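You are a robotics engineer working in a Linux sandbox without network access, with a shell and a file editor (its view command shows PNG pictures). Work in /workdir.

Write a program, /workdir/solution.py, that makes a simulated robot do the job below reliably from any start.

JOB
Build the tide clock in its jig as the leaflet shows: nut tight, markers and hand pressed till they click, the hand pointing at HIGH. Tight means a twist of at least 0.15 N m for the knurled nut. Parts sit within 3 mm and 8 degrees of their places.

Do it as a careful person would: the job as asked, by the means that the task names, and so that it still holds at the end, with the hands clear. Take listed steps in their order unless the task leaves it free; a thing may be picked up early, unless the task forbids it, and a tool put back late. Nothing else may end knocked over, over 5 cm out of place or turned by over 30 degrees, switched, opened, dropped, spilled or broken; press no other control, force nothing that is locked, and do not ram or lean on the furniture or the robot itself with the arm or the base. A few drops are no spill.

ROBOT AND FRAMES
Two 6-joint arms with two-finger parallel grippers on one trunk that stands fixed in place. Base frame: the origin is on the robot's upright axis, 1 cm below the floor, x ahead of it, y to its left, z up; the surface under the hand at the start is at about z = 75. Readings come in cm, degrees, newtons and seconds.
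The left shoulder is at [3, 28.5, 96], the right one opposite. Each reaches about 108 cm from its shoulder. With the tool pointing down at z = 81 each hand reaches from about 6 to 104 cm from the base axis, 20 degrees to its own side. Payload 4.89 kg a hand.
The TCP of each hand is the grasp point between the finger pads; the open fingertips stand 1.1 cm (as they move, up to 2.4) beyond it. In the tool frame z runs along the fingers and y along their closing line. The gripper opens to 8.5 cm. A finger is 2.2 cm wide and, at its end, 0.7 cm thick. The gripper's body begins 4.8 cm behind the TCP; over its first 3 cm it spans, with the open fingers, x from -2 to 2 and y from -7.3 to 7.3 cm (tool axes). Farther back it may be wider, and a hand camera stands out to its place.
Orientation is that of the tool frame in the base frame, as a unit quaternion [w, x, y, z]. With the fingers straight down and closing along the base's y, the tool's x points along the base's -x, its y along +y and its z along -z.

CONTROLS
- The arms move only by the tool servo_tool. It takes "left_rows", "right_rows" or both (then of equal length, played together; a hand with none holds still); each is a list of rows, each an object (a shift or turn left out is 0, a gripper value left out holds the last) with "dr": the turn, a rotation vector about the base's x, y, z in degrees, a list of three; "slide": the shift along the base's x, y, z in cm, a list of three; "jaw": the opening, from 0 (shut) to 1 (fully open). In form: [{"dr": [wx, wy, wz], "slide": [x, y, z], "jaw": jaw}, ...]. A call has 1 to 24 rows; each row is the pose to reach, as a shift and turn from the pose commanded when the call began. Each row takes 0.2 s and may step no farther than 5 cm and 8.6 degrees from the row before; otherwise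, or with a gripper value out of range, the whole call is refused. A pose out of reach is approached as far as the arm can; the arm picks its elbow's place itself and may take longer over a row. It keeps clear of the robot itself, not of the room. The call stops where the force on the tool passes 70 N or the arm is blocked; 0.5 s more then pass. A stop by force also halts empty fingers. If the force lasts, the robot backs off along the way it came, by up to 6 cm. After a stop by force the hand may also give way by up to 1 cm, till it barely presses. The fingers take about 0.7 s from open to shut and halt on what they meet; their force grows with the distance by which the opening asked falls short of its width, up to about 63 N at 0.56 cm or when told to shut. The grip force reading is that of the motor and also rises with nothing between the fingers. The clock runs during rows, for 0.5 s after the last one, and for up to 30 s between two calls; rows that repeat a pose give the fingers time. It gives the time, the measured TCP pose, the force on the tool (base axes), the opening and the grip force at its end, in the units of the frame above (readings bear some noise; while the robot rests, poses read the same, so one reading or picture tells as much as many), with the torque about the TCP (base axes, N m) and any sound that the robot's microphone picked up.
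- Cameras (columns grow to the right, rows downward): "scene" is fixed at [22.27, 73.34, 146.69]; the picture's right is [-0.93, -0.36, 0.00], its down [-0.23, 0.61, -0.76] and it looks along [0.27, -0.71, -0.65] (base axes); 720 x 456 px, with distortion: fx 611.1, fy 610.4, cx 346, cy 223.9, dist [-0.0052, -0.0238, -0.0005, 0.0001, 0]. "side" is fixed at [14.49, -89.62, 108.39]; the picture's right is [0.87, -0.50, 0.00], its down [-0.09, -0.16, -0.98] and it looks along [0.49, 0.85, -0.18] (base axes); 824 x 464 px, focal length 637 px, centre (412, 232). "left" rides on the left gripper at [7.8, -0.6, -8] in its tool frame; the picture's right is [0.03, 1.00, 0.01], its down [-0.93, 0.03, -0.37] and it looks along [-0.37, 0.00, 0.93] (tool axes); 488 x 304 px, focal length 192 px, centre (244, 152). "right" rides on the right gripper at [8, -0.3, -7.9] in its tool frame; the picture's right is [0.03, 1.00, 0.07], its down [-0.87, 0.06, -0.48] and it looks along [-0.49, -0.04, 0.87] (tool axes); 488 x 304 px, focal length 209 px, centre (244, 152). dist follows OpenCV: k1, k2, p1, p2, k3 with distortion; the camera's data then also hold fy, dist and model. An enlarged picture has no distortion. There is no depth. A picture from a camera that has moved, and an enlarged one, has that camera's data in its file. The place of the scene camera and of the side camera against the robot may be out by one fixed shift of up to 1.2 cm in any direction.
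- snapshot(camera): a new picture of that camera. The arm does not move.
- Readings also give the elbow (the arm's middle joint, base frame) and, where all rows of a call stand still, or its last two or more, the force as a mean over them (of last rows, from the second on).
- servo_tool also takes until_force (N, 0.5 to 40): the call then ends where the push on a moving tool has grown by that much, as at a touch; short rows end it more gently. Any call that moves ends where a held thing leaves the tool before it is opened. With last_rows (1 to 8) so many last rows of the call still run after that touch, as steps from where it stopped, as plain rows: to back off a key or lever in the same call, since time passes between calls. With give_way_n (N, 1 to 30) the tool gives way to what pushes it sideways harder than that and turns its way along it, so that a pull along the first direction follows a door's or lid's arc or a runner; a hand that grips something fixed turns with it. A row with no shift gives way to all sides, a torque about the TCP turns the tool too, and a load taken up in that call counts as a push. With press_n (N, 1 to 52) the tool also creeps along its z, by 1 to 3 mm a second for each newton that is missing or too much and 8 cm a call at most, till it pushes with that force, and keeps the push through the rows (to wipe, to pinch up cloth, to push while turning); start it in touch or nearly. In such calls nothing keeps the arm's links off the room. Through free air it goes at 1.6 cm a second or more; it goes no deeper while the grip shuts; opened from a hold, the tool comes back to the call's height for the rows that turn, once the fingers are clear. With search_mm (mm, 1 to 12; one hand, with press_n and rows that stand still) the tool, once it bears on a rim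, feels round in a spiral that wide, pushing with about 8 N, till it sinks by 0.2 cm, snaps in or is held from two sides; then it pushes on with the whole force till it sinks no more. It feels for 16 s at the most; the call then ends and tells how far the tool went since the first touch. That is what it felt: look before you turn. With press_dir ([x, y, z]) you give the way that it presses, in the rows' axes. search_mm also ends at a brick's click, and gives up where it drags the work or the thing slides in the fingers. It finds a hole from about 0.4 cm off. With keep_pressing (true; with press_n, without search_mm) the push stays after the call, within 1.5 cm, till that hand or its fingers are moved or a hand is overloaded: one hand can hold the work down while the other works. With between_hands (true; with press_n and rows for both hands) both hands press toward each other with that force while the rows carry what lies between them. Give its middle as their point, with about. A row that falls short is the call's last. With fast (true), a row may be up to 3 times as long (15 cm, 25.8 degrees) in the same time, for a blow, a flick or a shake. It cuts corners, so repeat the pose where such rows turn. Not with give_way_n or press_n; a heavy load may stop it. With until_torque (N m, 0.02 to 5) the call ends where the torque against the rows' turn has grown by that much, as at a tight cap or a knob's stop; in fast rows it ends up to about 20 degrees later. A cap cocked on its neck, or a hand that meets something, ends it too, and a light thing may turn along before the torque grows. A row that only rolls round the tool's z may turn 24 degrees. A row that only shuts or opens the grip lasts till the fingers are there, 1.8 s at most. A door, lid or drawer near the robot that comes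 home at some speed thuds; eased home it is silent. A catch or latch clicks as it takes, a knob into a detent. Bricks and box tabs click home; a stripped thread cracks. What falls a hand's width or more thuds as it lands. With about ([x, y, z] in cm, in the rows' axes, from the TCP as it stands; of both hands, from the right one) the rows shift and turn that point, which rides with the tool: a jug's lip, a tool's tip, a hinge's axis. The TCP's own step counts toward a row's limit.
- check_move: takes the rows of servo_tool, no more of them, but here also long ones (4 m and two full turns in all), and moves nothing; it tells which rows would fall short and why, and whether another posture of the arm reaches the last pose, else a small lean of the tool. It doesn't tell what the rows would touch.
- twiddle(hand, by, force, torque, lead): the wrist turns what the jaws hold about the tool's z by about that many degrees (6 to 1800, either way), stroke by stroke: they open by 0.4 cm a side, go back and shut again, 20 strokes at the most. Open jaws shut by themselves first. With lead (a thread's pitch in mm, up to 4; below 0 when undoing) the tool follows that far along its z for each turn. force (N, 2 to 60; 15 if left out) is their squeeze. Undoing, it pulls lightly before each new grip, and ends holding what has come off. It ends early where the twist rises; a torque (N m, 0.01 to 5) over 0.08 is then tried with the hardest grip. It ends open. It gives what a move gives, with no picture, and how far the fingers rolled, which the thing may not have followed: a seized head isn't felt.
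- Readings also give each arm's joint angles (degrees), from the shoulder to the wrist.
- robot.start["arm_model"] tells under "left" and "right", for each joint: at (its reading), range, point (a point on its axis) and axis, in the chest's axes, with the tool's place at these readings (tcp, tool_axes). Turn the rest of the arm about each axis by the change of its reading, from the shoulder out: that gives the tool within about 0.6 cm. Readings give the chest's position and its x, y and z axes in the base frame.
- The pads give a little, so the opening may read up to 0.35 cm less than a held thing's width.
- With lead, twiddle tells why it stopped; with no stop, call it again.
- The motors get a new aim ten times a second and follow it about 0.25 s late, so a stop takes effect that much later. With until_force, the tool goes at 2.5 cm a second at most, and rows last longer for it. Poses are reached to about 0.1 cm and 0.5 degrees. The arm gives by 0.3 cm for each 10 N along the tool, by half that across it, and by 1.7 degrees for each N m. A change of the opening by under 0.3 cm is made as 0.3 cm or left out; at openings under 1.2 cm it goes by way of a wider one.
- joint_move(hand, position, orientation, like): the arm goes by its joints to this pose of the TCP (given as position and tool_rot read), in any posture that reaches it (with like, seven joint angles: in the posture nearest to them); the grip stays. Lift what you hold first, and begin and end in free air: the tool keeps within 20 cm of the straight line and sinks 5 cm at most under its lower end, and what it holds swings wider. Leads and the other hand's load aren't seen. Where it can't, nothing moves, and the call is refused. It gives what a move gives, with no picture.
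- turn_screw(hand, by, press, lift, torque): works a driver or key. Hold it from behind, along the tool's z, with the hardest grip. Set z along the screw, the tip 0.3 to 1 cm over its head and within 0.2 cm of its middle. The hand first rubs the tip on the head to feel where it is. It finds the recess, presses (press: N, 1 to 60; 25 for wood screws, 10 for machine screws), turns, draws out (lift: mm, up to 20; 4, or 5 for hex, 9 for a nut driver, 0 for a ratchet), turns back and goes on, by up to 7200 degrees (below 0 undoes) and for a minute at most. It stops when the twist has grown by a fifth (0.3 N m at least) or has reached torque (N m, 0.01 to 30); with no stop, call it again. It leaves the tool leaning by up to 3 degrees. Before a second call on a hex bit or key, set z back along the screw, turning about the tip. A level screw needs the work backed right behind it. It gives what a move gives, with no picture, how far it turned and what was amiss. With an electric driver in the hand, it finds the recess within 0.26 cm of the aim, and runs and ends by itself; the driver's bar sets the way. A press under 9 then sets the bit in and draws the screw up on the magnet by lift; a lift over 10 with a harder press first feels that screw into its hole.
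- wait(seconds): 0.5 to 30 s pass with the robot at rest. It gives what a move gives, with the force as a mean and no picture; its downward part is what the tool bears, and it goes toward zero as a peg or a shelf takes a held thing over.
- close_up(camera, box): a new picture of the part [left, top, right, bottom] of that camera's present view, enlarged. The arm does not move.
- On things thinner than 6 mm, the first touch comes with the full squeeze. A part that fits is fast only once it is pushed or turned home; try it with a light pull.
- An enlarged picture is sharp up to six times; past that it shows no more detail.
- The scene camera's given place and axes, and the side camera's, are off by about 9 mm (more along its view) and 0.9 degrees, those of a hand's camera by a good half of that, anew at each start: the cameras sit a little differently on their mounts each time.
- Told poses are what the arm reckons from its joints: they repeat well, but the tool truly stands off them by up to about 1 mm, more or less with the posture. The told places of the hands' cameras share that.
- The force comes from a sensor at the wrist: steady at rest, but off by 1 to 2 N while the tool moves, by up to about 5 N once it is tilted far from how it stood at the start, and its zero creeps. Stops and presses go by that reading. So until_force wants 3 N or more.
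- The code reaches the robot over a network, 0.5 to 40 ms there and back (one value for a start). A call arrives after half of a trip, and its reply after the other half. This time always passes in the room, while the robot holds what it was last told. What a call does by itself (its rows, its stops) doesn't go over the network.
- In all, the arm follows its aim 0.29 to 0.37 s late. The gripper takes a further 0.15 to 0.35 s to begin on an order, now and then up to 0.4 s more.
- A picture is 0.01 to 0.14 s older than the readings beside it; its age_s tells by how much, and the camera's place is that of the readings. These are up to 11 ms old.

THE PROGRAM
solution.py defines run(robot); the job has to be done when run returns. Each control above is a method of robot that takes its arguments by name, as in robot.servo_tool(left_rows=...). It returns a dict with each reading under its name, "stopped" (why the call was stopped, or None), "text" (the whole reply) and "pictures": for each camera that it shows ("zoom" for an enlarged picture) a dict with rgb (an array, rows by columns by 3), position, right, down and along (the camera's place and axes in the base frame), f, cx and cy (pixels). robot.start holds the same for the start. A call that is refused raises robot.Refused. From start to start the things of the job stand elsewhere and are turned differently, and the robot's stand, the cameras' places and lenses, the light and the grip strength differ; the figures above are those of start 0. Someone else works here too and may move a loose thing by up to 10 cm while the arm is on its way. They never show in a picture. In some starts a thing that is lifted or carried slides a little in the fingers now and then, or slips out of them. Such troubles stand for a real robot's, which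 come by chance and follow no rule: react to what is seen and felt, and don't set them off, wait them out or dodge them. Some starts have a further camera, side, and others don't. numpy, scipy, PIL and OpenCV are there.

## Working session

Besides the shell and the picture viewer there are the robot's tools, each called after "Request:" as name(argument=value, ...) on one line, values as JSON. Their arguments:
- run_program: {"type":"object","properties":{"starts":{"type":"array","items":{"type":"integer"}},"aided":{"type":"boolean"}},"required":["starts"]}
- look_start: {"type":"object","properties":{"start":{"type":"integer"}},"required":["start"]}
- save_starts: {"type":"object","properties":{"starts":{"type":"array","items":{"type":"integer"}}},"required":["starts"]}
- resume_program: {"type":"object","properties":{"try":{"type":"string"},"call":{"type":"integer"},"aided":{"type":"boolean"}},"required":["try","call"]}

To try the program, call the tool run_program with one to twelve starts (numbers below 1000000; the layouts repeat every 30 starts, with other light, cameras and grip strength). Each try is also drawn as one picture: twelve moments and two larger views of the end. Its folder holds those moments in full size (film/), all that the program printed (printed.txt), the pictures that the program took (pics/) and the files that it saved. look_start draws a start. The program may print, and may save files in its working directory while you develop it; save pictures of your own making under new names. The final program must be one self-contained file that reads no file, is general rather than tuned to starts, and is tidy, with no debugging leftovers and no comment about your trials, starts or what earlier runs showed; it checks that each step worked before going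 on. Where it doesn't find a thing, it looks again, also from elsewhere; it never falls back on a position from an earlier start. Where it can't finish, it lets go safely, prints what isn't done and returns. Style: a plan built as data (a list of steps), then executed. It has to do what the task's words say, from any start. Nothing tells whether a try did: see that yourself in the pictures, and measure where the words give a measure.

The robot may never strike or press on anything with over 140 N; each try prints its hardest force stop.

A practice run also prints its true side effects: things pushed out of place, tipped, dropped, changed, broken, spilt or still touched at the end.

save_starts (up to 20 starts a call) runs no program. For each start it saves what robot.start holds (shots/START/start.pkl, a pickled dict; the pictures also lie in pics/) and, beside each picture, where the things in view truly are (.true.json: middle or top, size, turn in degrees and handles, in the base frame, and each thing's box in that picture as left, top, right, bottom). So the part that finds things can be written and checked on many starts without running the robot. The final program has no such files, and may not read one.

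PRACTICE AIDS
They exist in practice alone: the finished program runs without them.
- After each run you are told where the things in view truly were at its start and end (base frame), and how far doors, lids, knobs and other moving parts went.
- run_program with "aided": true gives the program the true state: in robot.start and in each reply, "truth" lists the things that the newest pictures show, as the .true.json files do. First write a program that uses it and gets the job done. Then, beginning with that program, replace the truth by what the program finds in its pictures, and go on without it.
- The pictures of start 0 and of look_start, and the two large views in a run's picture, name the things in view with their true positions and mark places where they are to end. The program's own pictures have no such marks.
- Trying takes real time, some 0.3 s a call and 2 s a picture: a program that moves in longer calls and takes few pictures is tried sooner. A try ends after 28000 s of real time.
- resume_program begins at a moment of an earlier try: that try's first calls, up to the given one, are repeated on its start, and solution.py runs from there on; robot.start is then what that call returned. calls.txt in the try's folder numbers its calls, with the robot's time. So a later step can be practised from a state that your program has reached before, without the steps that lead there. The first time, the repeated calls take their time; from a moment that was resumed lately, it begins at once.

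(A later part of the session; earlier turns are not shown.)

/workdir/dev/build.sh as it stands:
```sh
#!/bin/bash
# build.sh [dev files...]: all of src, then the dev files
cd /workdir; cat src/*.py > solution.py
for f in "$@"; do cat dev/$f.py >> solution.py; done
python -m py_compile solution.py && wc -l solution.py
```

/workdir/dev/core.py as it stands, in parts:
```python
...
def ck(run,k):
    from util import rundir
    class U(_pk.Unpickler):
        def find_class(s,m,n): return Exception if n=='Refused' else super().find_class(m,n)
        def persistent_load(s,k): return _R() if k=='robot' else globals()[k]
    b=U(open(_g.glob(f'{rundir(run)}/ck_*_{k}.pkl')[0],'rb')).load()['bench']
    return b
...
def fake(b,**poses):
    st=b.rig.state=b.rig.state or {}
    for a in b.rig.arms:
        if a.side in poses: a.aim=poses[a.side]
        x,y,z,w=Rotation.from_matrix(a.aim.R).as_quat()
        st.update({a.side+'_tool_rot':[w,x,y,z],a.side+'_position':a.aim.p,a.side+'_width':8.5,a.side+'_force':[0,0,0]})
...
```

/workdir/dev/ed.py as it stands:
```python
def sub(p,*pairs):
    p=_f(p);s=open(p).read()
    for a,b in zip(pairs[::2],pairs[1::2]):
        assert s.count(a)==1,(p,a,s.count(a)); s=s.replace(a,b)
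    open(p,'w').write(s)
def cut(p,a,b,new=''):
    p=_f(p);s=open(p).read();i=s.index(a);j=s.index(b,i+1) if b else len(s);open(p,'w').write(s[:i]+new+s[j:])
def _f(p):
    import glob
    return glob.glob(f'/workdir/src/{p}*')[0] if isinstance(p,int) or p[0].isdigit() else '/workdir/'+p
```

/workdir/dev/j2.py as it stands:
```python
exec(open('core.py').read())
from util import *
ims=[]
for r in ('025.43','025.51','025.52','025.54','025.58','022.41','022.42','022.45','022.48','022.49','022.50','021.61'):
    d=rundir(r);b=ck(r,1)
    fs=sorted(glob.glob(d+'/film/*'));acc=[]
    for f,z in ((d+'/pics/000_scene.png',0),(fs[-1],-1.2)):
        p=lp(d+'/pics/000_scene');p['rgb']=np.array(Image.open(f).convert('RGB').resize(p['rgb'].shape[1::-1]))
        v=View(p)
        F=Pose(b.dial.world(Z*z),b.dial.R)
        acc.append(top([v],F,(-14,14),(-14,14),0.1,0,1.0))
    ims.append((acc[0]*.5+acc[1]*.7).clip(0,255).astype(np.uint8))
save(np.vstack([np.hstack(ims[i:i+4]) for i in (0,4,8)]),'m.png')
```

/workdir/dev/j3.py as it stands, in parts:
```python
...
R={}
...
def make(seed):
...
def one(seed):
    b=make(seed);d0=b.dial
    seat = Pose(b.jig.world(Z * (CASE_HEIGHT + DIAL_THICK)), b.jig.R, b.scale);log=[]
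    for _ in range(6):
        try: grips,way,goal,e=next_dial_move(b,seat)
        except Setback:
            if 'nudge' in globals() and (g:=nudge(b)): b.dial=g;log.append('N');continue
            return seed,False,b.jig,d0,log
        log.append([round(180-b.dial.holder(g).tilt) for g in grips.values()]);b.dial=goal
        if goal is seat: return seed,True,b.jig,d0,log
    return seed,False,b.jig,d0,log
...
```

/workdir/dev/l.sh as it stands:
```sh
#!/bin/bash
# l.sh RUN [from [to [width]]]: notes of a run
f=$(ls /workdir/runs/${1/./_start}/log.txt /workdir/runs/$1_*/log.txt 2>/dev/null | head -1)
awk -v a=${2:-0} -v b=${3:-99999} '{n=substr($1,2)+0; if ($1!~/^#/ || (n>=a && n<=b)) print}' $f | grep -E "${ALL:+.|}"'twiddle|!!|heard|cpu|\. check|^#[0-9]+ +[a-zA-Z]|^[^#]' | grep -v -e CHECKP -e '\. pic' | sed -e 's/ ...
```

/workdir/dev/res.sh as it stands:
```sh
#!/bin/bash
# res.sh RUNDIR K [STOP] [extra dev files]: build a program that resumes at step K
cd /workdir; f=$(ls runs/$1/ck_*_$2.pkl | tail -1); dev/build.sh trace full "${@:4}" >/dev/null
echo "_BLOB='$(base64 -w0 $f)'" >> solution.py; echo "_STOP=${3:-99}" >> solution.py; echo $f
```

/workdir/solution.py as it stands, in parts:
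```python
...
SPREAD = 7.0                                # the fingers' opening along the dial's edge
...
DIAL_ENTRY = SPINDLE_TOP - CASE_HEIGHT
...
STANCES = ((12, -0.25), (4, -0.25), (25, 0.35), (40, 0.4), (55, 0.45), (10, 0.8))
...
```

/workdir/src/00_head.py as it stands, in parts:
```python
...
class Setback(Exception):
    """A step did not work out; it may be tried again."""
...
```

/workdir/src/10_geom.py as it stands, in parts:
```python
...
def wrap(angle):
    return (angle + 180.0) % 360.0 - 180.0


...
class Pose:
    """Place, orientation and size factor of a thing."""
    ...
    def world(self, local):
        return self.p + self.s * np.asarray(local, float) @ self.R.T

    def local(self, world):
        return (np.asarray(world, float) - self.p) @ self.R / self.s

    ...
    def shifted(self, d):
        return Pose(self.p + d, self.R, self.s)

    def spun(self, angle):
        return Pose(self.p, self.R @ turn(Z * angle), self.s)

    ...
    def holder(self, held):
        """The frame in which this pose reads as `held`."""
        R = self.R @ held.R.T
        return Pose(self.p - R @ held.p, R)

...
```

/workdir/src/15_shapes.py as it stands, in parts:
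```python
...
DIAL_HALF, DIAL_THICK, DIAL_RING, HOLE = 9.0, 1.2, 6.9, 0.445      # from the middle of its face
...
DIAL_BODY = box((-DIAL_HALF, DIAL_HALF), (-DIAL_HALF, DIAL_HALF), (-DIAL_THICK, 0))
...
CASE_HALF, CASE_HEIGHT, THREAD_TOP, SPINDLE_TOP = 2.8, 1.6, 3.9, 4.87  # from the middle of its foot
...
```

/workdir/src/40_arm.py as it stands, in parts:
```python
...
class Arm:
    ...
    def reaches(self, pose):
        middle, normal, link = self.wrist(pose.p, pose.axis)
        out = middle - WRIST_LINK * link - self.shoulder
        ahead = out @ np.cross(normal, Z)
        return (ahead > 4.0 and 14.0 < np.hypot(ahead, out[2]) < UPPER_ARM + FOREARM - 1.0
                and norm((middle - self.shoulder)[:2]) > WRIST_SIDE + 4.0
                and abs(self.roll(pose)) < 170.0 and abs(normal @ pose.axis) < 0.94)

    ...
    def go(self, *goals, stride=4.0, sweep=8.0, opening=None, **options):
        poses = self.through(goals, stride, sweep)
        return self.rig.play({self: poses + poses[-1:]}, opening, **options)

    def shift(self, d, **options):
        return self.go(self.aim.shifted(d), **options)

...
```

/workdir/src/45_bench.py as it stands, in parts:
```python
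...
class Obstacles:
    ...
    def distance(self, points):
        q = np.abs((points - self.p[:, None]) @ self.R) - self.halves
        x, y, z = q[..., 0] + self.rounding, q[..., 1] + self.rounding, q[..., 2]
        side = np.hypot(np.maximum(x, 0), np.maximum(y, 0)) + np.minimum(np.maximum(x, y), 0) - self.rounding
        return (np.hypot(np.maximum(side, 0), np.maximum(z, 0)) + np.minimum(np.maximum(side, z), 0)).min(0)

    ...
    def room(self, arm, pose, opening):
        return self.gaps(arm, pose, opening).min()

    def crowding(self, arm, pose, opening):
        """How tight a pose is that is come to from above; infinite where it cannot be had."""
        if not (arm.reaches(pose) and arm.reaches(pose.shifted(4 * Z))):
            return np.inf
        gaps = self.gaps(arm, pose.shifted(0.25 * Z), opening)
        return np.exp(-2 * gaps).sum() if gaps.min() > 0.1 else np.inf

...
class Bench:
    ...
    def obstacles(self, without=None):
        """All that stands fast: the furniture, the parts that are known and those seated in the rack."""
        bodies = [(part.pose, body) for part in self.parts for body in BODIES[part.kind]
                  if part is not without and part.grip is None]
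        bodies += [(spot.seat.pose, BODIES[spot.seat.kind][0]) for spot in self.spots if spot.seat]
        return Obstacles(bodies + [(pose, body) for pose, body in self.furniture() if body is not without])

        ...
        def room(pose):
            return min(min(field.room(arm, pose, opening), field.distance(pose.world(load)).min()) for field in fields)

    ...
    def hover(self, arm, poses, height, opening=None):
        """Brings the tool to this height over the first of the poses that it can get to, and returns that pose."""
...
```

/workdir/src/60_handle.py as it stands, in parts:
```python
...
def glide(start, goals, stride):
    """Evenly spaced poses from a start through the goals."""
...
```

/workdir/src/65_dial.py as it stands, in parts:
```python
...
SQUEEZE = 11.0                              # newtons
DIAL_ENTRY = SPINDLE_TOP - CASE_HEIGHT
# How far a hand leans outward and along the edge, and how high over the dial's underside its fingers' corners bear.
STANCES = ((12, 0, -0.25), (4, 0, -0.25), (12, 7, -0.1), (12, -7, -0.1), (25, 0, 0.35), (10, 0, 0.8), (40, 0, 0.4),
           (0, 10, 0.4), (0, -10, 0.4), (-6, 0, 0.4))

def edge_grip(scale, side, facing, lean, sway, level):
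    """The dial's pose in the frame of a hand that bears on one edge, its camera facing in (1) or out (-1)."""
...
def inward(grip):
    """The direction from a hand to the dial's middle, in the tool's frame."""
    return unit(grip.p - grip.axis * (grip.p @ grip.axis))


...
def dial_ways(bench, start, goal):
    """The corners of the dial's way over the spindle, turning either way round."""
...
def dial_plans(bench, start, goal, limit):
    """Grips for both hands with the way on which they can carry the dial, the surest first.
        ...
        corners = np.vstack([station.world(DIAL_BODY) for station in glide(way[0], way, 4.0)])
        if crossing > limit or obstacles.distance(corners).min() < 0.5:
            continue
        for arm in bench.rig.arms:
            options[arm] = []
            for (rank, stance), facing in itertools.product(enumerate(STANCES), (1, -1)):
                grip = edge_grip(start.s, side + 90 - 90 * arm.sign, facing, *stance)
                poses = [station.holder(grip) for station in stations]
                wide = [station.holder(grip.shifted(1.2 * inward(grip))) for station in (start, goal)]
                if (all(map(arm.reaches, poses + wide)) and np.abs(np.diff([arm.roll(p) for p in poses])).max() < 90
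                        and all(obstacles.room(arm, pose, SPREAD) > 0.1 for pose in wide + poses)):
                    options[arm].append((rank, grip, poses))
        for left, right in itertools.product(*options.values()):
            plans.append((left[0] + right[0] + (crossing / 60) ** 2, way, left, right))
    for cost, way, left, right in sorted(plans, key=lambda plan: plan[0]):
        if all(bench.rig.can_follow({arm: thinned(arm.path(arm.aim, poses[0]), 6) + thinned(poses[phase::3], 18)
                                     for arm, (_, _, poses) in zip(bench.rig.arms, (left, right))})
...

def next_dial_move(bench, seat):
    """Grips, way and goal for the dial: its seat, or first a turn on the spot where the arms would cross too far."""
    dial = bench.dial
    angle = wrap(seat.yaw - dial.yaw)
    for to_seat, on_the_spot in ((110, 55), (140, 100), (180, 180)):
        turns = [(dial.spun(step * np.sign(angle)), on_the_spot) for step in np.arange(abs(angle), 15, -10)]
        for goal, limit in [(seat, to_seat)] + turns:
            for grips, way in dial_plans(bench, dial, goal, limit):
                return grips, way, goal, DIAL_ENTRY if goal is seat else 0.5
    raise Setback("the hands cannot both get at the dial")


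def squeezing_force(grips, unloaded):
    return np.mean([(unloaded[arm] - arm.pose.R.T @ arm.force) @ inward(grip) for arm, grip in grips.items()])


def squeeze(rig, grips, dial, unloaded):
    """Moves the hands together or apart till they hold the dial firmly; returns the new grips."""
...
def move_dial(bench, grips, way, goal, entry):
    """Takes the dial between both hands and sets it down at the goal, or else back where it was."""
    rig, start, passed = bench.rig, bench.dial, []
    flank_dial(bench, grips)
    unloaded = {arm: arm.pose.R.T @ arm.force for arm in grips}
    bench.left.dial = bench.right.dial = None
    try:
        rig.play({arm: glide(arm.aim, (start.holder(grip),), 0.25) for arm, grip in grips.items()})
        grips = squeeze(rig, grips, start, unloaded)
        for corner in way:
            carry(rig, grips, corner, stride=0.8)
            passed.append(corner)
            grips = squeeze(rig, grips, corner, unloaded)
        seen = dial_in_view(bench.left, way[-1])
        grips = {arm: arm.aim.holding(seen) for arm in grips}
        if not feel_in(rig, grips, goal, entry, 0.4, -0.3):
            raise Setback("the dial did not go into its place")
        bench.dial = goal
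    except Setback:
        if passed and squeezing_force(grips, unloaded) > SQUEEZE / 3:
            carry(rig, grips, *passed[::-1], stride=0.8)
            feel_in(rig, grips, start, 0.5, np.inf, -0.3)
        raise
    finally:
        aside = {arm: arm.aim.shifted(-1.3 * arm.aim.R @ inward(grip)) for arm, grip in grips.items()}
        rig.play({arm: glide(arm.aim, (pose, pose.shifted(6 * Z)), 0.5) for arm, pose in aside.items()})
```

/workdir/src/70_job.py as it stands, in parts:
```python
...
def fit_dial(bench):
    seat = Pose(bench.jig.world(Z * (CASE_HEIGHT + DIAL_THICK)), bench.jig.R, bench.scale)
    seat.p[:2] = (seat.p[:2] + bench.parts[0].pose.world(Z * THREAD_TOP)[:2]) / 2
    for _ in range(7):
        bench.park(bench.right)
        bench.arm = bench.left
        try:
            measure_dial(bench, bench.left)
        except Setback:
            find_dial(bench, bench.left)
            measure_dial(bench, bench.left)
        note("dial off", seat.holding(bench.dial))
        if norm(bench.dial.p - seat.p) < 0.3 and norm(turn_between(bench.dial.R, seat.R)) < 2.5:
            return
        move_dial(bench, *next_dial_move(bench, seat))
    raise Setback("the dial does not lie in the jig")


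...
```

```bash
cd /workdir/dev && grep -n "pedestal\|PEDESTAL" ../src/*.py | cut -c1-170; python - <<'E'
from ed import *
cut(65,'def next_dial_move','def squeezing_force','''def next_dial_move(bench, seat):
    """Grips, way, goal and height of first touch for the dial's next move, if both hands can get at it.

    That is to its seat, or first a turn on the spot where the arms would cross too far. Where the dial's block
    leaves the fingers no room, they let it slide down the last bit of the spindle.
    """
    dial = bench.dial
    angle = wrap(seat.yaw - dial.yaw)
    for to_seat, on_the_spot, short in ((110, 55, 0), (140, 100, 0), (180, 180, 0), (180, 0, 1.2)):
        turns = [(dial.spun(step * np.sign(angle)), on_the_spot, 0.5) for step in np.arange(abs(angle), 15, -10)]
        for goal, limit, entry in [(seat.shifted(short * Z), to_seat, DIAL_ENTRY - short)] + turns:
            for grips, way in dial_plans(bench, dial, goal, limit):
                return grips, way, goal, entry
    return None


''')
sub(65,'''wide = [station.holder(grip.shifted(1.2 * inward(grip))) for station in (start, goal)]''','''wide = [end.holder(grip.shifted(gap * inward(grip))) for end, gap in ((start, 1.2), (goal, 0.8))]''',
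'-1.3 * arm.aim.R @ inward(grip)','-1.1 * arm.aim.R @ inward(grip)')
s=open('j3.py').read()
s=s.replace("except Setback:","except TypeError:").replace("if goal is seat:","if norm(goal.p-seat.p)<2: log.append(round(goal.p[2]-seat.p[2],1))\n        if norm(goal.p-seat.p)<2:")
open('j3.py','w').write(s)
E
FAR=1 python j3.py 60|tail -1;FAR=1 NUDGE=1 python j3.py 60; cat > j5.py <<'E'
exec(open('core.py').read())
b=ck('025.57',1);fake(b)
seat = Pose(b.jig.world(Z * (CASE_HEIGHT + DIAL_THICK)), b.jig.R, b.scale);d=b.dial
for sh in (0,2):
  b.dial=d.shifted(-sh*d.R[:,1])
  for _ in range(4):
    m=next_dial_move(b,seat);print(m and m[2:])
    if not m or m[3]>1: break
    b.dial=m[2]
E
python j5.py
```

```text
../src/15_shapes.py:8:PEDESTAL = lathe((7.5, -6), (7.5, -DIAL_THICK))
../src/45_bench.py:50:        self.dial = self.pedestal = self.jig = self.rack = self.leaflet = self.scrap_tray = None
../src/45_bench.py:65:        things = [(Pose(Z * self.table), TOP), (self.pedestal, PEDESTAL), (self.dial, DIAL_BODY),
../src/50_survey.py:137:    bench.pedestal = bench.dial
../src/50_survey.py:141:    bench.pedestal = bench.dial
35 60
(0, False, <[81.41 -7.34 74.93] yaw-2.4 tilt0.0>, <[81.26  9.51 79.17] yaw-48.1 tilt0.0>, [[12, 12], 'N', 'N'])
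(3, False, <[81.4   2.35 76.16] yaw-2.4 tilt0.0>, <[77.55 22.05 80.59] yaw115.1 tilt0.0>, [[12, 14], [12, 12], 'N', 'N'])
(4, False, <[78.73 11.45 74.87] yaw-2.4 tilt0.0>, <[83.42 40.68 79.28] yaw139.3 tilt0.0>, [[4, 40], 'N', 'N'])
(6, False, <[78.88 -2.12 76.16] yaw-2.4 tilt0.0>, <[75.03 17.58 80.59] yaw43.4 tilt0.0>, [[12, 14], 'N', 'N'])
(8, False, <[79.   -1.36 75.29] yaw-2.4 tilt0.0>, <[80.54 13.91 79.67] yaw-22.4 tilt0.0>, [[12, 12], 'N', 'N'])
(10, False, <[80.57 14.77 75.31] yaw-2.4 tilt0.0>, <[84.75 35.06 79.59] yaw98.4 tilt0.0>, ['N', 'N'])
(15, False, <[80.4  -5.69 74.23] yaw-2.4 tilt0.0>, <[82.76 11.53 78.61] yaw48.0 tilt0.0>, [[6, 12], 'N', 'N'])
(17, False, <[81.41 15.33 74.74] yaw-2.4 tilt0.0>, <[83.74 38.88 78.97] yaw-173.0 tilt0.0>, ['N', 'N'])
(21, False, <[80.76 11.81 75.31] yaw-2.4 tilt0.0>, <[84.93 32.1  79.59] yaw-98.5 tilt0.0>, ['N', 'N'])
(25, False, <[79.15 12.52 75.98] yaw-2.4 tilt0.0>, <[81.56 35.21 80.32] yaw152.7 tilt0.0>, [[12, 25], [4, 40], 'N', 'N'])
(26, False, <[81.11  2.24 76.05] yaw-2.4 tilt0.0>, <[85.57 30.43 80.36] yaw36.7 tilt0.0>, [[10, 25], 'N', 'N'])
(27, False, <[81.7   0.94 75.06] yaw-2.4 tilt0.0>, <[80.71 19.62 79.42] yaw-62.3 tilt0.0>, [[12, 12], 'N', 'N'])
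(33, False, <[80.72 15.35 74.87] yaw-2.4 tilt0.0>, <[77.62 40.65 79.35] yaw178.1 tilt0.0>, ['N', 'N'])
(34, False, <[79.73 16.85 74.81] yaw-2.4 tilt0.0>, <[82.98 42.41 79.09] yaw-166.4 tilt0.0>, ['N', 'N'])
(42, False, <[78.77  9.94 74.64] yaw-2.4 tilt0.0>, <[81.46 31.84 79.02] yaw-143.3 tilt0.0>, [[12, 14], 'N', 'N'])
(45, False, <[79.16  7.13 75.39] yaw-2.4 tilt0.0>, <[77.62 39.03 79.65] yaw-126.1 tilt0.0>, [[12, 40], 'N', 'N'])
(47, False, <[81.68 -4.66 74.32] yaw-2.4 tilt0.0>, <[80.9  14.95 78.96] yaw134.0 tilt0.0>, [[10, 12], [12, 10], [12, 10], 'N', 'N'])
(49, False, <[81.08 -0.15 76.16] yaw-2.4 tilt0.0>, <[77.24 19.54 80.59] yaw-175.3 tilt0.0>, [[12, 10], [12, 12], 'N', 'N'])
(55, False, <[81.95 -6.97 75.38] yaw-2.4 tilt0.0>, <[83.16 10.84 79.91] yaw13.3 tilt0.0>, [[12, 10], 'N', 'N'])
(59, False, <[80.59 12.7  74.52] yaw-2.4 tilt0.0>, <[82.99 37.67 78.74] yaw141.5 tilt0.0>, [[4, 25], 'N', [4, 40], 'N'])
40 60
None
dial plan 8.777 1 6 <[92.96 37.56 84.01] yaw-170.0 tilt176.0> <[72.01 33.85 83.93] axis10.0 tilt140.0>
(<[80.04  6.87 77.72] yaw-2.4 tilt0.0>, 3.27)
```

```bash
cd /workdir/dev && cat > j6.py <<'E'
import os;os.environ['FAR']='1'
import sys;seeds=list(map(int,sys.argv[1:]));__name__='x'
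exec(open('j3.py').read())
for seed in seeds:
  b=make(seed);seat = Pose(b.jig.world(Z * (CASE_HEIGHT + DIAL_THICK)), b.jig.R, b.scale)
  for _ in range(4):
    m=next_dial_move(b,seat)
    if not m: break
    b.dial=m[2]
  ob=b.obstacles(DIAL_BODY);print(seed,b.dial,seat,b.leaflet)
  way=next(dial_ways(b,b.dial,seat));st=[b.dial.shifted(5*Z)]+glide(b.dial,(b.dial,)+way+(seat,),4.0)
  print(ob.distance(np.vstack([s.world(DIAL_BODY) for s in glide(way[0], way, 4.0)])).min())
  for arm in b.rig.arms:
    g=edge_grip(b.scale,180-90*arm.sign,1,*STANCES[0])
    print([(int(arm.reaches(s.holder(g))),round(float(ob.room(arm,s.holder(g),SPREAD)),1)) for s in st])
E
python j6.py 55 6 3
```

```text
55 <[83.16 10.84 79.91] yaw-2.4 tilt0.0> <[81.95 -6.97 78.06] yaw-2.4 tilt0.0> <[ 96.28 -12.21  74.21] axis176.3 tilt59.7>
3.3018419237618235
[(1, 5.1), (1, 2.2), (1, 3.5), (1, 2.4), (1, 2.2), (1, 2.2), (1, 2.2), (1, 2.2), (1, 2.3), (1, 0.6), (1, 0.2)]
[(1, 5.1), (1, 1.2), (1, 3.5), (1, 4.6), (1, 3.5), (1, 3.4), (1, 4.4), (1, 3.8), (1, 3.7), (1, 1.8), (1, 0.6)]
6 <[75.03 17.58 80.59] yaw-2.4 tilt0.0> <[78.88 -2.12 79.  ] yaw-2.4 tilt0.0> <[95.1  -2.8  74.86] axis177.8 tilt59.6>
3.5210791648938877
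[(1, 5.1), (1, 2.3), (1, 3.8), (1, 2.7), (1, 2.6), (1, 2.6), (1, 2.6), (1, 2.6), (1, 2.8), (1, 0.8), (1, 0.2)]
[(1, 4.6), (1, 0.8), (1, 3.2), (1, 3.4), (1, 2.2), (1, 1.7), (1, 3.5), (1, 3.8), (1, 4.0), (1, 2.1), (1, 0.7)]
3 <[77.55 22.05 80.59] yaw-2.4 tilt0.0> <[81.4   2.35 79.  ] yaw-2.4 tilt0.0> <[97.63  1.67 74.86] axis177.8 tilt59.6>
3.5210791648938877
[(1, 5.1), (1, 2.3), (1, 3.8), (1, 2.7), (1, 2.6), (1, 2.6), (1, 2.6), (1, 2.6), (1, 2.8), (1, 0.8), (1, 0.2)]
[(1, 4.6), (1, 0.8), (1, 3.2), (1, 3.4), (1, 2.2), (1, 1.7), (1, 3.5), (1, 3.8), (1, 4.0), (1, 2.1), (1, 0.7)]
```

```bash
cd /workdir/dev && python - <<'E'
from ed import *
sub(65,'(goal, 0.8))]','(goal, 0.4))]','-1.1 * arm.aim.R','-0.85 * arm.aim.R','(-6, 0, 0.4)','(-4, 0, 0.85)')
E
FAR=1 python j3.py 60|tail -1;FAR=1 NUDGE=1 python j3.py 60; python j5.py; sed -n 1,150p ../src/50_survey.py
```

```text
43 60
(4, False, <[78.73 11.45 74.87] yaw-2.4 tilt0.0>, <[83.42 40.68 79.28] yaw139.3 tilt0.0>, [[4, 40], 'N', 'N'])
(8, False, <[79.   -1.36 75.29] yaw-2.4 tilt0.0>, <[80.54 13.91 79.67] yaw-22.4 tilt0.0>, [[12, 12], 'N', 'N'])
(10, False, <[80.57 14.77 75.31] yaw-2.4 tilt0.0>, <[84.75 35.06 79.59] yaw98.4 tilt0.0>, ['N', 'N'])
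(17, False, <[81.41 15.33 74.74] yaw-2.4 tilt0.0>, <[83.74 38.88 78.97] yaw-173.0 tilt0.0>, ['N', 'N'])
(21, False, <[80.76 11.81 75.31] yaw-2.4 tilt0.0>, <[84.93 32.1  79.59] yaw-98.5 tilt0.0>, ['N', 'N'])
(25, False, <[79.15 12.52 75.98] yaw-2.4 tilt0.0>, <[81.56 35.21 80.32] yaw152.7 tilt0.0>, [[12, 25], [4, 40], 'N', 'N'])
(26, False, <[81.11  2.24 76.05] yaw-2.4 tilt0.0>, <[85.57 30.43 80.36] yaw36.7 tilt0.0>, [[10, 25], 'N', 'N'])
(33, False, <[80.72 15.35 74.87] yaw-2.4 tilt0.0>, <[77.62 40.65 79.35] yaw178.1 tilt0.0>, ['N', 'N'])
(34, False, <[79.73 16.85 74.81] yaw-2.4 tilt0.0>, <[82.98 42.41 79.09] yaw-166.4 tilt0.0>, ['N', 'N'])
(42, False, <[78.77  9.94 74.64] yaw-2.4 tilt0.0>, <[81.46 31.84 79.02] yaw-143.3 tilt0.0>, [[12, 14], 'N', 'N'])
(45, False, <[79.16  7.13 75.39] yaw-2.4 tilt0.0>, <[77.62 39.03 79.65] yaw-126.1 tilt0.0>, [[12, 40], 'N', 'N'])
(59, False, <[80.59 12.7  74.52] yaw-2.4 tilt0.0>, <[82.99 37.67 78.74] yaw141.5 tilt0.0>, [[4, 25], 'N', [4, 40], 'N'])
48 60
None
dial plan 8.777 1 6 <[92.96 37.56 84.01] yaw-170.0 tilt176.0> <[72.01 33.85 83.93] axis10.0 tilt140.0>
(<[80.04  6.87 77.72] yaw-2.4 tilt0.0>, 3.27)
# ---------------------------------------------------------------- taking stock

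OUTLOOKS = ((56, 27), (78, 30), (40, 30), (58, -5), (58, 50), (58, -35))
CALIBRATION = ((32, 0, 0), (22, 70, 30), (22, -70, 30), (15, 0, 12))  # distance, hand's yaw, slant of the view
PATCHES = ((-12, -20), (10, -24), (0, -42), (-14, 18), (8, 18), (0, 0))  # of the bench, from the jig


def find_dial(bench, arm):
    """Looks over the bench for the dial; returns the first sighting of its holes."""
    for x, y in OUTLOOKS:
        view = bench.look(arm, np.array([x, y, bench.table + 4.0]), 54, 44, Z - 0.2 * X, 0.0)
        for height in (4.7, 1.2):
            dial = spot_dial([view], bench.table + height)
            if dial:
                near = arm.picture(dial.p, 28)
                dial, sureness = orient_dial([near], spot_dial([near], dial.p[2]) or dial)
                sightings = sight_dial(near, dial)
                note("dial", dial, sureness, len(sightings))
                if sureness > 0.25 and sightings:
                    nearer = bench.scale / dial.s if arm.calibrated else 1.0
                    bench.dial = Pose(near.camera.p + nearer * (dial.p - near.camera.p), dial.R, nearer * dial.s)
                    return sightings
    raise Setback("the dial was not found")


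def sight_dial(view, dial):
    """The holes that a picture shows, with their pixels."""
    rough, _ = snap(view, dial, dial_outline, 1.6, "darkness")
    pose, share = fit([view], rough, dial_outline, (1, 1, 3, 2, 2, 3, 0), (5, 3, 2, 2), "darkness")
    uv = view.project(pose.world(DIAL_HOLES))
    shown = view.shows(uv)
    return [(view, DIAL_HOLES[shown], uv[shown])] if share > 0.5 and shown.sum() > 6 else []


def calibrate(bench, arm, sightings):
    """Finds how the camera sits on the hand, and the dial's pose and size, from views far and near."""
    for distance, yaw, slant in CALIBRATION:
        yaw += heading(bench.dial.p - arm.shoulder) / 2
        view = bench.look(arm, bench.dial.p, distance, 20, turn(Z * yaw) @ turn(-slant * Y) @ Z, yaw)
        sightings = sightings + sight_dial(view, bench.dial)
        if sightings:
            bench.dial, _ = solve_mount(sightings, bench.dial)
    if len(sightings) < 4:
        raise Setback("the %s camera lost sight of the dial" % arm.side)
    bench.dial, unrest = solve_mount(sightings, bench.dial, feel_dial(bench, arm))
    views = [sighting[0] for sighting in sightings]
    bench.dial, sureness = orient_dial(views, bench.dial)
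    arm.white += np.median([tint_at(view, bench.dial.world(ring(5.8))) for view in views], 0)
    note("calibrated", arm.side, len(sightings), arm.mount, bench.dial, unrest, sureness, arm.white)
    if unrest > 0.2:
        raise Setback("the %s camera's views of the dial do not agree" % arm.side)
    bench.dial = arm.dial = Pose(bench.dial.p, turn(Z * bench.dial.yaw), bench.dial.s)
    bench.scale, arm.calibrated = bench.dial.s, True


def feel_dial(bench, arm):
    point = bench.dial.p + 3.4 * unit((arm.shoulder - bench.dial.p) * [1, 1, 0])
    point[2] = bench.touch(arm, point)
    arm.shift(4 * Z)
    return point


def spot_jig(bench, arm):
    """The rough pose of the jig, which is told from other boards by its pocket and screws."""
    top, scale = bench.table + JIG_THICK, bench.dial.s
    for step in ((0, -22), (0, 22), (-20, -10), (20, -10)):
        view = bench.look(arm, np.r_[bench.dial.p[:2] + step, top], 54, 44, Z - 0.2 * X, 0.0)
        for board in spot_slabs(view, top, [JIG_HALF * scale] * 2, True):
            jig, share = locate([view], quarter_turns(Pose(board.p, board.R, scale)), jig_outline, 2.5)
            note("jig?", jig, share)
            if share > 0.65:
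                return min(quarter_turns(jig), key=lambda pose: abs(pose.yaw))
    raise Setback("the jig was not found")


def from_two_sides(bench, arm, point, distance, size, spread=0.4):
    """Two views of a point, from either side of the arm's way to it."""
    ahead = unit((point - arm.shoulder) * [1, 1, 0])
    above, aside = Z - 0.2 * ahead, spread * np.cross(Z, ahead)
    first = bench.look(arm, point, distance, size, above + aside)
    return [first, bench.look(arm, point, distance, size, above - aside, shun=first.camera.p - point)]


def find_jig(bench, arm):
    views = from_two_sides(bench, arm, bench.jig.p, 30, 30)
    jig, share = locate(views, quarter_turns(bench.jig), jig_outline, 3.0)
    note("jig", jig, share)
    if share < 0.7:
        raise Setback("the jig could not be measured")
    bench.jig, bench.table = jig, jig.p[2] - JIG_THICK * jig.s


def behind_jig(bench):
    """Where an easel would stand if it were set close behind the jig."""
    foot = bench.jig.world([JIG_HALF + 1.5, 0, -JIG_THICK])
    return Pose(foot, bench.jig.R @ turn(-LEAFLET_LEAN * Y))


def find_leaflet(bench, arm):
    guess = behind_jig(bench).shifted(bench.jig.R @ (2.5 * X))
    views = [bench.look(arm, guess.world([13, 0, 0]), 45, 44, bench.jig.R @ [-0.8, side, 0.8]) for side in (0.3, -0.3)]
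    pose, share = fit_leaflet(views, guess)
    note("leaflet", bench.jig.holding(pose), share)
    if share < 0.6:
        raise Setback("the leaflet was not found")
    bench.leaflet = pose


def read_leaflet(bench, arm):
    """The marker steps in their order, each a list of (hour, colour)."""
    view = bench.look(arm, bench.leaflet.world(PLAN_MIDDLE), 36, 10, bench.jig.R @ [-0.8, 0.1, 0.9])
    sheet, _ = snap(view, bench.leaflet, plan_outline, 1.2, "darkness")
    sheet, share = fit([view], sheet, plan_outline, (0.5, 0.5, 0.5, 1, 1, 1, 0), (4, 2), "darkness")
    paper = tint_at(view, sheet.world(PLAN_MIDDLE + box((-2, 0, 2), (-4.4, 4.4), (0,))))
    shades = [tint_at(view, sheet.world(PLAN_MIDDLE + dot + ring(0.08, 0, 8))) - paper
              for dot in HOURS * PLAN_RING / DIAL_RING]
    colours = [marker_colour(shade) for shade in shades]
    view = bench.look(arm, bench.leaflet.world(np.mean(ICONS, (0, 1))), 38, 24, bench.jig.R @ [-0.8, 0.0, 0.8])
    if not view.shows(view.project(bench.leaflet.world(np.vstack(ICONS)))).all():
        raise Setback("the leaflet is partly hidden")
    icons = [{marker_colour(tint_at(view, bench.leaflet.world(icon + ring(0.2, 0, 8))) - paper) for icon in panel}
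             for panel in ICONS]
    note("leaflet reads", share, colours, icons, np.array(shades).ravel())
    step_of = {colour: next((k for k, panel in enumerate(icons) if colour in panel), None) for colour in colours}
    if share < 0.6 or None in step_of.values() or sorted(map(colours.count, step_of)) != [1, 1, 2, 4, 4]:
        raise Setback("the leaflet could not be read")
    return [[(hour, colour) for hour, colour in enumerate(colours) if step_of[colour] == k] for k in range(len(icons))]


def take_stock(bench):
    """Finds the dial, the jig and the leaflet, and returns the leaflet's marker steps."""
    arm = bench.left
    for each in bench.rig.arms:
        each.shift(Z * max(0.0, 112.0 - each.pose.p[2]))
    bench.park(bench.right)
    sightings = find_dial(bench, arm)
    bench.pedestal = bench.dial
    bench.jig = spot_jig(bench, arm)
    bench.leaflet = behind_jig(bench)
    calibrate(bench, arm, sightings)
    bench.pedestal = bench.dial
    find_jig(bench, arm)
    find_leaflet(bench, arm)
    return read_leaflet(bench, arm)


def use(bench, arm):
    """Lets one arm work alone, by its own measure of the dial."""
    bench.park(bench.left if arm is bench.right else bench.right)
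    bench.arm = arm
```

```bash
cd /workdir/dev && sed -i "s/        v=View(p)/        if z: p['dist']=[0,0,0,0,0];p['cx']=p['rgb'].shape[1]\/2;p['cy']=p['rgb'].shape[0]\/2\n        v=View(p)/" j2.py && python j2.py; sed -n 150,290p ../src/50_survey.py
```

```text
    bench.arm = arm
    if not arm.calibrated:
        calibrate(bench, arm, sight_dial(bench.look(arm, bench.dial.p, 48, 24, Z - 0.2 * X), bench.dial))
    elif not arm.dial:
        measure_dial(bench, arm)
    bench.dial = arm.dial


def measure_dial(bench, arm):
    pose, share = fit_dial_face(from_two_sides(bench, arm, bench.dial.p, 22, 21), bench.dial)
    note("dial measured", arm.side, pose, share)
    if share < 0.5:
        raise Setback("the dial is not where it was")
    bench.dial = arm.dial = pose if pose.tilt > 0.7 else Pose(pose.p, turn(Z * pose.yaw), pose.s)


def patches(bench, arm, near):
    """Views of the bench with their middles, patch by patch outward from a point, from above and then aslant."""
    points = sorted((bench.ground.world([x, y, 1.0]) for x, y in PATCHES), key=lambda point: norm(point - near))
    for slant in ([-0.1, 0, 1], [-0.4, -0.45, 1], [-0.3, 0.45, 1]):
        for point in points:
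            try:
                yield bench.look(arm, point, 36, 32, bench.jig.R @ slant, bench.jig.yaw), point
            except NoWay:
                continue


def find_movement(bench, arm):
    bench.parts = [part for part in bench.parts if part.kind != "movement"]
    for view, _ in patches(bench, arm, bench.jig.world([-15, 15, 0])):
        for slab in spot_slabs(view, bench.table + 1.2, [CASE_HALF * bench.scale + 0.1] * 2, False):
            foot = slab.p + Z * (JIG_THICK * bench.scale * (np.abs(bench.jig.local(slab.p)).max() < JIG_HALF) - 1.2)
            views = from_two_sides(bench, arm, foot + 1.5 * Z, 22, 13)
            pose, share = locate(views, quarter_turns(Pose(foot, slab.R, bench.scale)), movement_outline, 1.2, "hues")
            note("movement", pose, share)
            if share > 0.6:
                bench.parts.append(Part("movement", pose))
                return bench.parts[-1]
    raise Setback("the movement was not found")


def find_rack(bench, arm):
    scale, top = bench.scale, bench.table + RACK_THICK * bench.scale
    middle = (RACK_DEEP + TRAY_END) / 2
    for x, y in ((-2, -24), (-12, -24), (-12, 0)):
        view = bench.look(arm, bench.jig.world([x, y, 0]), 38, 36, Z - 0.1 * X, bench.jig.yaw)
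        view.hide(bench.jig.world(np.vstack([JIG_BOARD, *JIG_FITTINGS])))
        for board in spot_slabs(view, top - 0.4, scale * np.array([RACK_DEEP - middle, RACK_WIDE]), True):
            guesses = [Pose(pose.world([-middle, 0, 0.4]), pose.R, scale) for pose in quarter_turns(board)]
            rack, share = locate(from_two_sides(bench, arm, board.p, 28, 28), guesses, rack_outline, 2.5)
            note("rack", rack, share, rack.p[2] - top)
            if share > 0.75:
                bench.rack = rack
                return
    raise Setback("the rack was not found")


def note_spots(bench, view, middle):
    """Brings the list of small things up to date for all that a view shows."""
    known = [(bench.leaflet, SHEET)] + [bench.scrap_tray] * bool(bench.scrap_tray)
    known += [(part.pose, body) for part in bench.parts for body in BODIES[part.kind]
              if body is not CASE and body is not HANGER]
    seats = [Part("marker", Pose(bench.rack.world(hole), None, bench.scale)) for hole in RACK_HOLES]
    seats.append(Part("washer", Pose(bench.rack.world(WASHER_POST), None, bench.scale)))
    ground, fresh = Obstacles(bench.floors()), []
    for spot in spots_in(view, middle, 30):
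        uv = view.project(spot.p)
        x, y, _ = bench.jig.holding(Pose(spot.p)).p
        if any(depth_in(view, *thing, uv) > 0 for thing in known) or not (-32 < x < 34 and -56 < y < 42):
            continue
        seat = min(seats, key=lambda seat: norm(view.on_plane(uv, seat.middle) - seat.middle))
        if norm(view.on_plane(uv, seat.middle) - seat.middle) < 0.7:
            if not any(other.seat is seat for other in fresh) and stands_there(view, seat):
                seat.colour = head_colour(view, seat.pose) if seat.kind == "marker" else None
                spot.p, spot.seat, spot.name = seat.middle, seat, seat.name
            else:
                spot.vain_looks = 1
        if not spot.seat:
            spot.p = view.on_plane(uv, Z * (ground.top(spot.p + 8 * Z) + 0.8))
            spot.vain_looks = max(old.vain_looks for old in bench.spots + [spot] if same_spot(spot, old, 0.7))
        fresh.append(spot)
    bench.spots = fresh + [old for old in bench.spots if not view.shows(view.project(old.p + ring(2.0, 0, 8))).all()
                           and all(norm((old.p - new.p)[:2]) > 1.3 for new in fresh)]


def stands_there(view, part, least=0.6):
    """Whether a picture shows at least this share of the part's outline at its pose."""
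    outline = head_outline if part.kind == "marker" else None
    reach = max(3, round(0.2 * view.pixels_per_cm(part.pose.p)))
    pose, share = fit_part([view], part.kind, part.pose, (0.1, 0.1, 0, 0, 0, 0, 0), (reach, 3, 2), outline)
    note("stands", part.name, pose.p - part.pose.p, share)
    return share > least and norm(pose.p - part.pose.p) < 0.35


def seek(bench, arm, name):
    """Finds a loose part by name, looking over more and more of the bench and at ever less likely spots."""
    near, bench.last_seen = bench.rack.p if bench.last_seen is None else bench.last_seen, None
    for count, patch in enumerate(itertools.chain([None], patches(bench, arm, near))):
        if patch:
            note_spots(bench, *patch)
        for _ in range(3):
            spot = min(bench.spots, key=lambda spot: spot.doubt(name), default=None)
            if not spot or spot.doubt(name) > 1.1 + 0.08 * count:
                break
            part = spot.seat or examine(bench, arm, spot)
            if not part:
                spot.name, spot.vain_looks = None, spot.vain_looks + 1
                continue
            body = Obstacles([(part.pose, body) for body in BODIES[part.kind]])
            bench.spots = [other for other in bench.spots if body.distance(other.p[None])[0] > 0.7]
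            if part.name == name:
                bench.parts.append(part)
                return part
            bench.spots.append(Spot(part.middle, np.array(TINTS[part.name]), 1.0, part.name))
    bench.spots = []
    raise Setback("no %s was found" % name)


def examine(bench, arm, spot):
    """The loose part that a spot turns out to be, or None."""
    size = 12 if unlikeness(spot.tint, "hand") < 1.1 else 7
    try:
        views = from_two_sides(bench, arm, spot.p, 19, size, (0.35, -0.55, 0.25)[spot.vain_looks % 3])
    except NoWay:
        return None
    part = make_out(views, spot, bench.scale)
    return part if part and all(norm(part.middle - other.middle) > 0.6 for other in bench.parts) else None


def look_over_parts(bench):
    use(bench, bench.right)
    find_rack(bench, bench.right)
    views = list(itertools.islice(patches(bench, bench.right, bench.ground.world(-50 * Y)), 3))
    outermost = views[0][0].reduced(2)
    outermost.hide(bench.rack.world(np.vstack([RACK_BLOCK + Z, TRAY])))
    bench.scrap_tray = spot_scrap_tray(outermost, bench.ground)
    note("scrap", bench.scrap_tray and (bench.jig.holding(bench.scrap_tray[0]), np.ptp(bench.scrap_tray[1], axis=0)))
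    for view, point in views:
        note_spots(bench, view, point)
```

View /workdir/v/m.png

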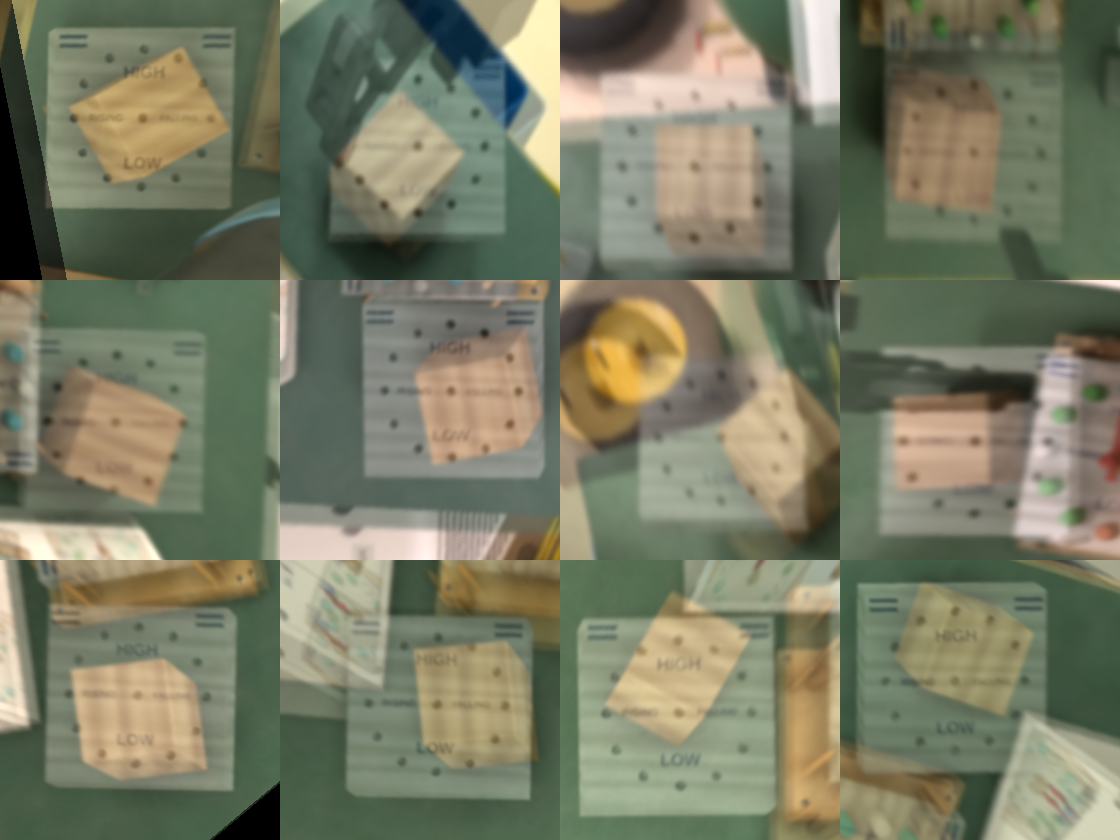

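```bash
cd /workdir/dev && python - <<'E'
from ed import *
sub(65,'''def squeezing_force''','''def coax_dial(bench):
    """Slides the dial a little over its block with the left hand, to bring it into the right one's reach."""
    arm, dial, obstacles = bench.left, bench.dial, bench.obstacles(DIAL_BODY)
    for side in sorted((0, 90, 180, 270), key=lambda side: dial.spun(side).local(bench.right.shoulder)[0])[:2]:
        outward = dial.spun(side).R[:, 0]
        goal = dial.shifted(-2 * outward)
        poses = [dial.holder(edge_grip(dial.s, side, facing, lean, 0, 0.3)).shifted(1.2 * outward)
                 for lean in (0, -8, -16) for facing in (1, -1)]
        poses = [pose for pose in poses if obstacles.crowding(arm, pose, SPREAD) < np.inf]
        if poses and np.abs((goal.p - bench.pedestal.p) @ bench.jig.R).max() < SAFE_OVERHANG:
            if not arm.go(bench.hover(arm, poses, 4.0, SPREAD), stride=0.4, until_force=5):
                raise Setback("the fingers met something beside the dial")
            arm.go(*(arm.aim.shifted(-depth * outward) for depth in (3.2, 2.2)), stride=0.25)
            arm.shift(4 * Z, stride=0.8)
            bench.dial = goal
            return
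    raise Setback("the hands cannot both get at the dial")


def squeezing_force''','''DIAL_ENTRY = ''','''SAFE_OVERHANG = 2.2                         # how far the dial may be slid on its block
DIAL_ENTRY = ''')
sub(70,'''        move_dial(bench, *next_dial_move(bench, seat))
''','''        move = next_dial_move(bench, seat)
        if move:
            move_dial(bench, *move)
        else:
            coax_dial(bench)
''')
E
cd .. && dev/res.sh 025_start57 1 99 a2
```

```text
runs/025_start57/ck_83_1.pkl
```

Request:
resume_program(try="025_start57", call=83)

```text
start 57: the program ran to its end; ended at 151 s after 54 calls; force stops 0; side effects: none; picture: runs/027_start57/film.png
truly, at the start (base frame, cm): clock movement middle [69.9, 29.2, 76.2], turned -24.0 degrees; tide dial middle [84.7, 36.0, 78.7], turned -170.0 degrees; dial washer middle [75.9, -13.3, 75.3], turned 160.0 degrees; sea glass marker middle [79.3, -27.1, 75.5], turned 51.0 degrees; sea glass marker middle [66.5, -6.3, 74.6], turned -132.0 degrees; sea glass marker middle [88.6, -28.5, 75.5], turned -16.0 degrees; sea glass marker middle [85.3, -18.9, 75.5], turned 132.0 degrees; sea glass marker middle [89.2, -24.1, 75.5], turned -115.0 degrees; sea glass marker middle [88.3, -5.6, 74.6], turned 13.0 degrees; sea glass marker middle [83.9, -27.8, 75.5], turned 101.0 degrees; sea glass marker middle [89.9, -19.6, 75.5], turned 139.0 degrees; sea glass marker middle [77.9, -5.4, 74.6], turned -155.0 degrees; sea glass marker middle [84.6, -23.4, 75.5], turned 24.0 degrees; sea glass marker middle [74.8, -19.0, 75.0], turned 56.0 degrees; sea glass marker middle [80.6, -18.2, 75.5], turned -141.0 degrees; knurled nut middle [61.4, -2.6, 74.2], turned 129.0 degrees
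truly, at the end (base frame, cm): clock movement middle [81.2, 6.8, 77.5], turned -93.0 degrees; tide dial middle [82.9, 35.7, 78.7], turned -170.0 degrees; dial washer middle [75.9, -13.3, 75.3], turned 160.0 degrees; sea glass marker middle [79.3, -27.1, 75.5], turned 51.0 degrees; sea glass marker middle [66.5, -6.3, 74.6], turned -132.0 degrees; sea glass marker middle [88.6, -28.5, 75.5], turned -16.0 degrees; sea glass marker middle [85.3, -18.9, 75.5], turned 132.0 degrees; sea glass marker middle [89.2, -24.1, 75.5], turned -115.0 degrees; sea glass marker middle [88.3, -5.6, 74.6], turned 13.0 degrees; sea glass marker middle [83.9, -27.8, 75.5], turned 101.0 degrees; sea glass marker middle [89.9, -19.6, 75.5], turned 139.0 degrees; sea glass marker middle [77.9, -5.4, 74.6], turned -155.0 degrees; sea glass marker middle [84.6, -23.4, 75.5], turned 24.0 degrees; sea glass marker middle [74.8, -19.0, 75.0], turned 56.0 degrees; sea glass marker middle [80.6, -18.2, 75.5], turned -141.0 degrees; knurled nut middle [61.4, -2.6, 74.2], turned 129.0 degrees
lay the dial over the movement: no clear way for the right arm
lay the dial over the movement: no clear way for the right arm
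lay the dial over the movement: no clear way for the right arm
Traceback (most recent call last):
  File "solution.py", line 2329, in run
    persist(b,*step)
    ~~~~~~~^^^^^^^^^
  File "solution.py", line 2249, in persist
    raise Setback("could not " + title)
<run_path>.Setback: could not lay the dial over the movement
```

```bash
cd /workdir && ALL=1 dev/l.sh 027.57 | cut -c1-250 | head -30
```

```text
#83 STEP lay the dial over the movement
#85 . t94.7 L[85.37 35.9 93.07] F[ 0.2 -0.7 -0.6] T[0.11 0.02 0. ] w8.51 g0.2 
#88 . t99.0 L[84.62 36.76 93.06] F[ 0.5 -0.2 0. ] T[ 0.04 0.07 -0.02] w8.51 g0.1 
#89 dial measured left <[84.75 36.08 79.26] yaw-80.0 tilt0.2> 0.988
#89 dial off <[ 3.55 29.33 1.54] yaw-77.6 tilt0.0>
#89 . cpu 4.134
#91 . t105.4 L[96.06 38.08 83.51] F[ 0.6 -0.5 -0.1] T[0.07 0.08 0.01] w6.99 g0.1 
#92 . t108.3 {'until_force': 5} L[96.05 38.1 79.61] F[ 0. -0.4 0.5] T[ 0.07 0.01 -0.01] w6.99 g0.2 
#93 . t112.8 L[93.89 37.7 79.56] F[ 0.3 -0.8 0. ] T[0.11 0.04 0. ] w6.99 g0.2 
#94 . t114.6 L[93.89 37.71 83.62] F[ 0.9 -0.1 -0.6] T[ 0.02 0.15 -0.03] w6.99 g0.1 
#96 . t117.4 L[83.44 35.5 93.03] F[0.4 0. 0.1] T[ 0.01 0.05 -0.02] w8.51 g0.0 
#99 . t121.6 L[82.61 36.43 93.05] F[ 0.5 -0.8 0.2] T[ 0.13 0.08 -0.01] w8.51 g0.1 
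#100 dial measured left <[82.84 35.77 79.24] yaw-79.7 tilt0.2> 0.993
#100 dial off <[ 1.65 28.95 1.53] yaw-77.3 tilt0.0>
#103 dial plan 8.765 1 6 <[93.04 37.62 83.97] yaw-169.7 tilt176.0> <[72.11 33.82 83.9 ] axis10 tilt140.0>
#105 . t124.3 L[94.21 37.87 83.95] F[0.8 0.4 0.3] T[-0.04 0.1 0. ] w6.99 g0.0 
#106 . check right hand would fall short: row 21, 22, 23, 24 (row 21: the arm would meet the other arm; short by 4.1 cm and 2.0 degrees; no clear posture reaches the last
#107 . check right hand would fall short: row 19, 20, 21, 22, 23, 24 (row 19: the arm would meet the other arm; short by 4.1 cm and 0.0 degrees; no clear posture reaches 
#107 SETBACK lay the dial over the movement NoWay('no clear way for the right arm') fit_dial move_dial flank_dial travel hover
#108 . t125.9 L[94.21 37.87 83.98] F[ 0.6 0.3 -0.4] T[-0.03 0.08 -0.02] w7.6 g0.2 
#109 . t127.8 L[94.2 37.86 88.01] F[ 0.5 0.2 -0.4] T[-0.01 0.07 -0.01] w7.6 g0.0 
#111 . t130.5 L[83.48 35.57 93.06] F[ 0.6 -0.2 0.1] T[ 0.04 0.08 -0.03] w8.51 g0.1 
#114 . t134.7 L[82.71 36.42 93.03] F[ 0.2 -0.5 -0.5] T[0.08 0.03 0. ] w8.51 g0.2 
#115 dial measured left <[82.84 35.78 79.23] yaw-79.7 tilt0.2> 0.989
#115 dial off <[ 1.65 28.95 1.52] yaw-77.4 tilt0.0>
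#118 dial plan 8.766 1 6 <[93.04 37.62 83.96] yaw-169.7 tilt176.0> <[72.1 33.83 83.89] axis10 tilt140.0>
#120 . t137.5 L[94.18 37.82 83.93] F[0. 0. 0.6] T[ 0.01 -0.01 0. ] w6.99 g0.1 
#121 . check right hand would fall short: row 21, 22, 23, 24 (row 21: the arm would meet the other arm; short by 4.1 cm and 2.0 degrees; no clear posture reaches the last
#122 . check right hand would fall short: row 19, 20, 21, 22, 23, 24 (row 19: the arm would meet the other arm; short by 4.1 cm and 0.0 degrees; no clear posture reaches 
#122 SETBACK lay the dial over the movement NoWay('no clear way for the right arm') fit_dial move_dial flank_dial travel hover
```

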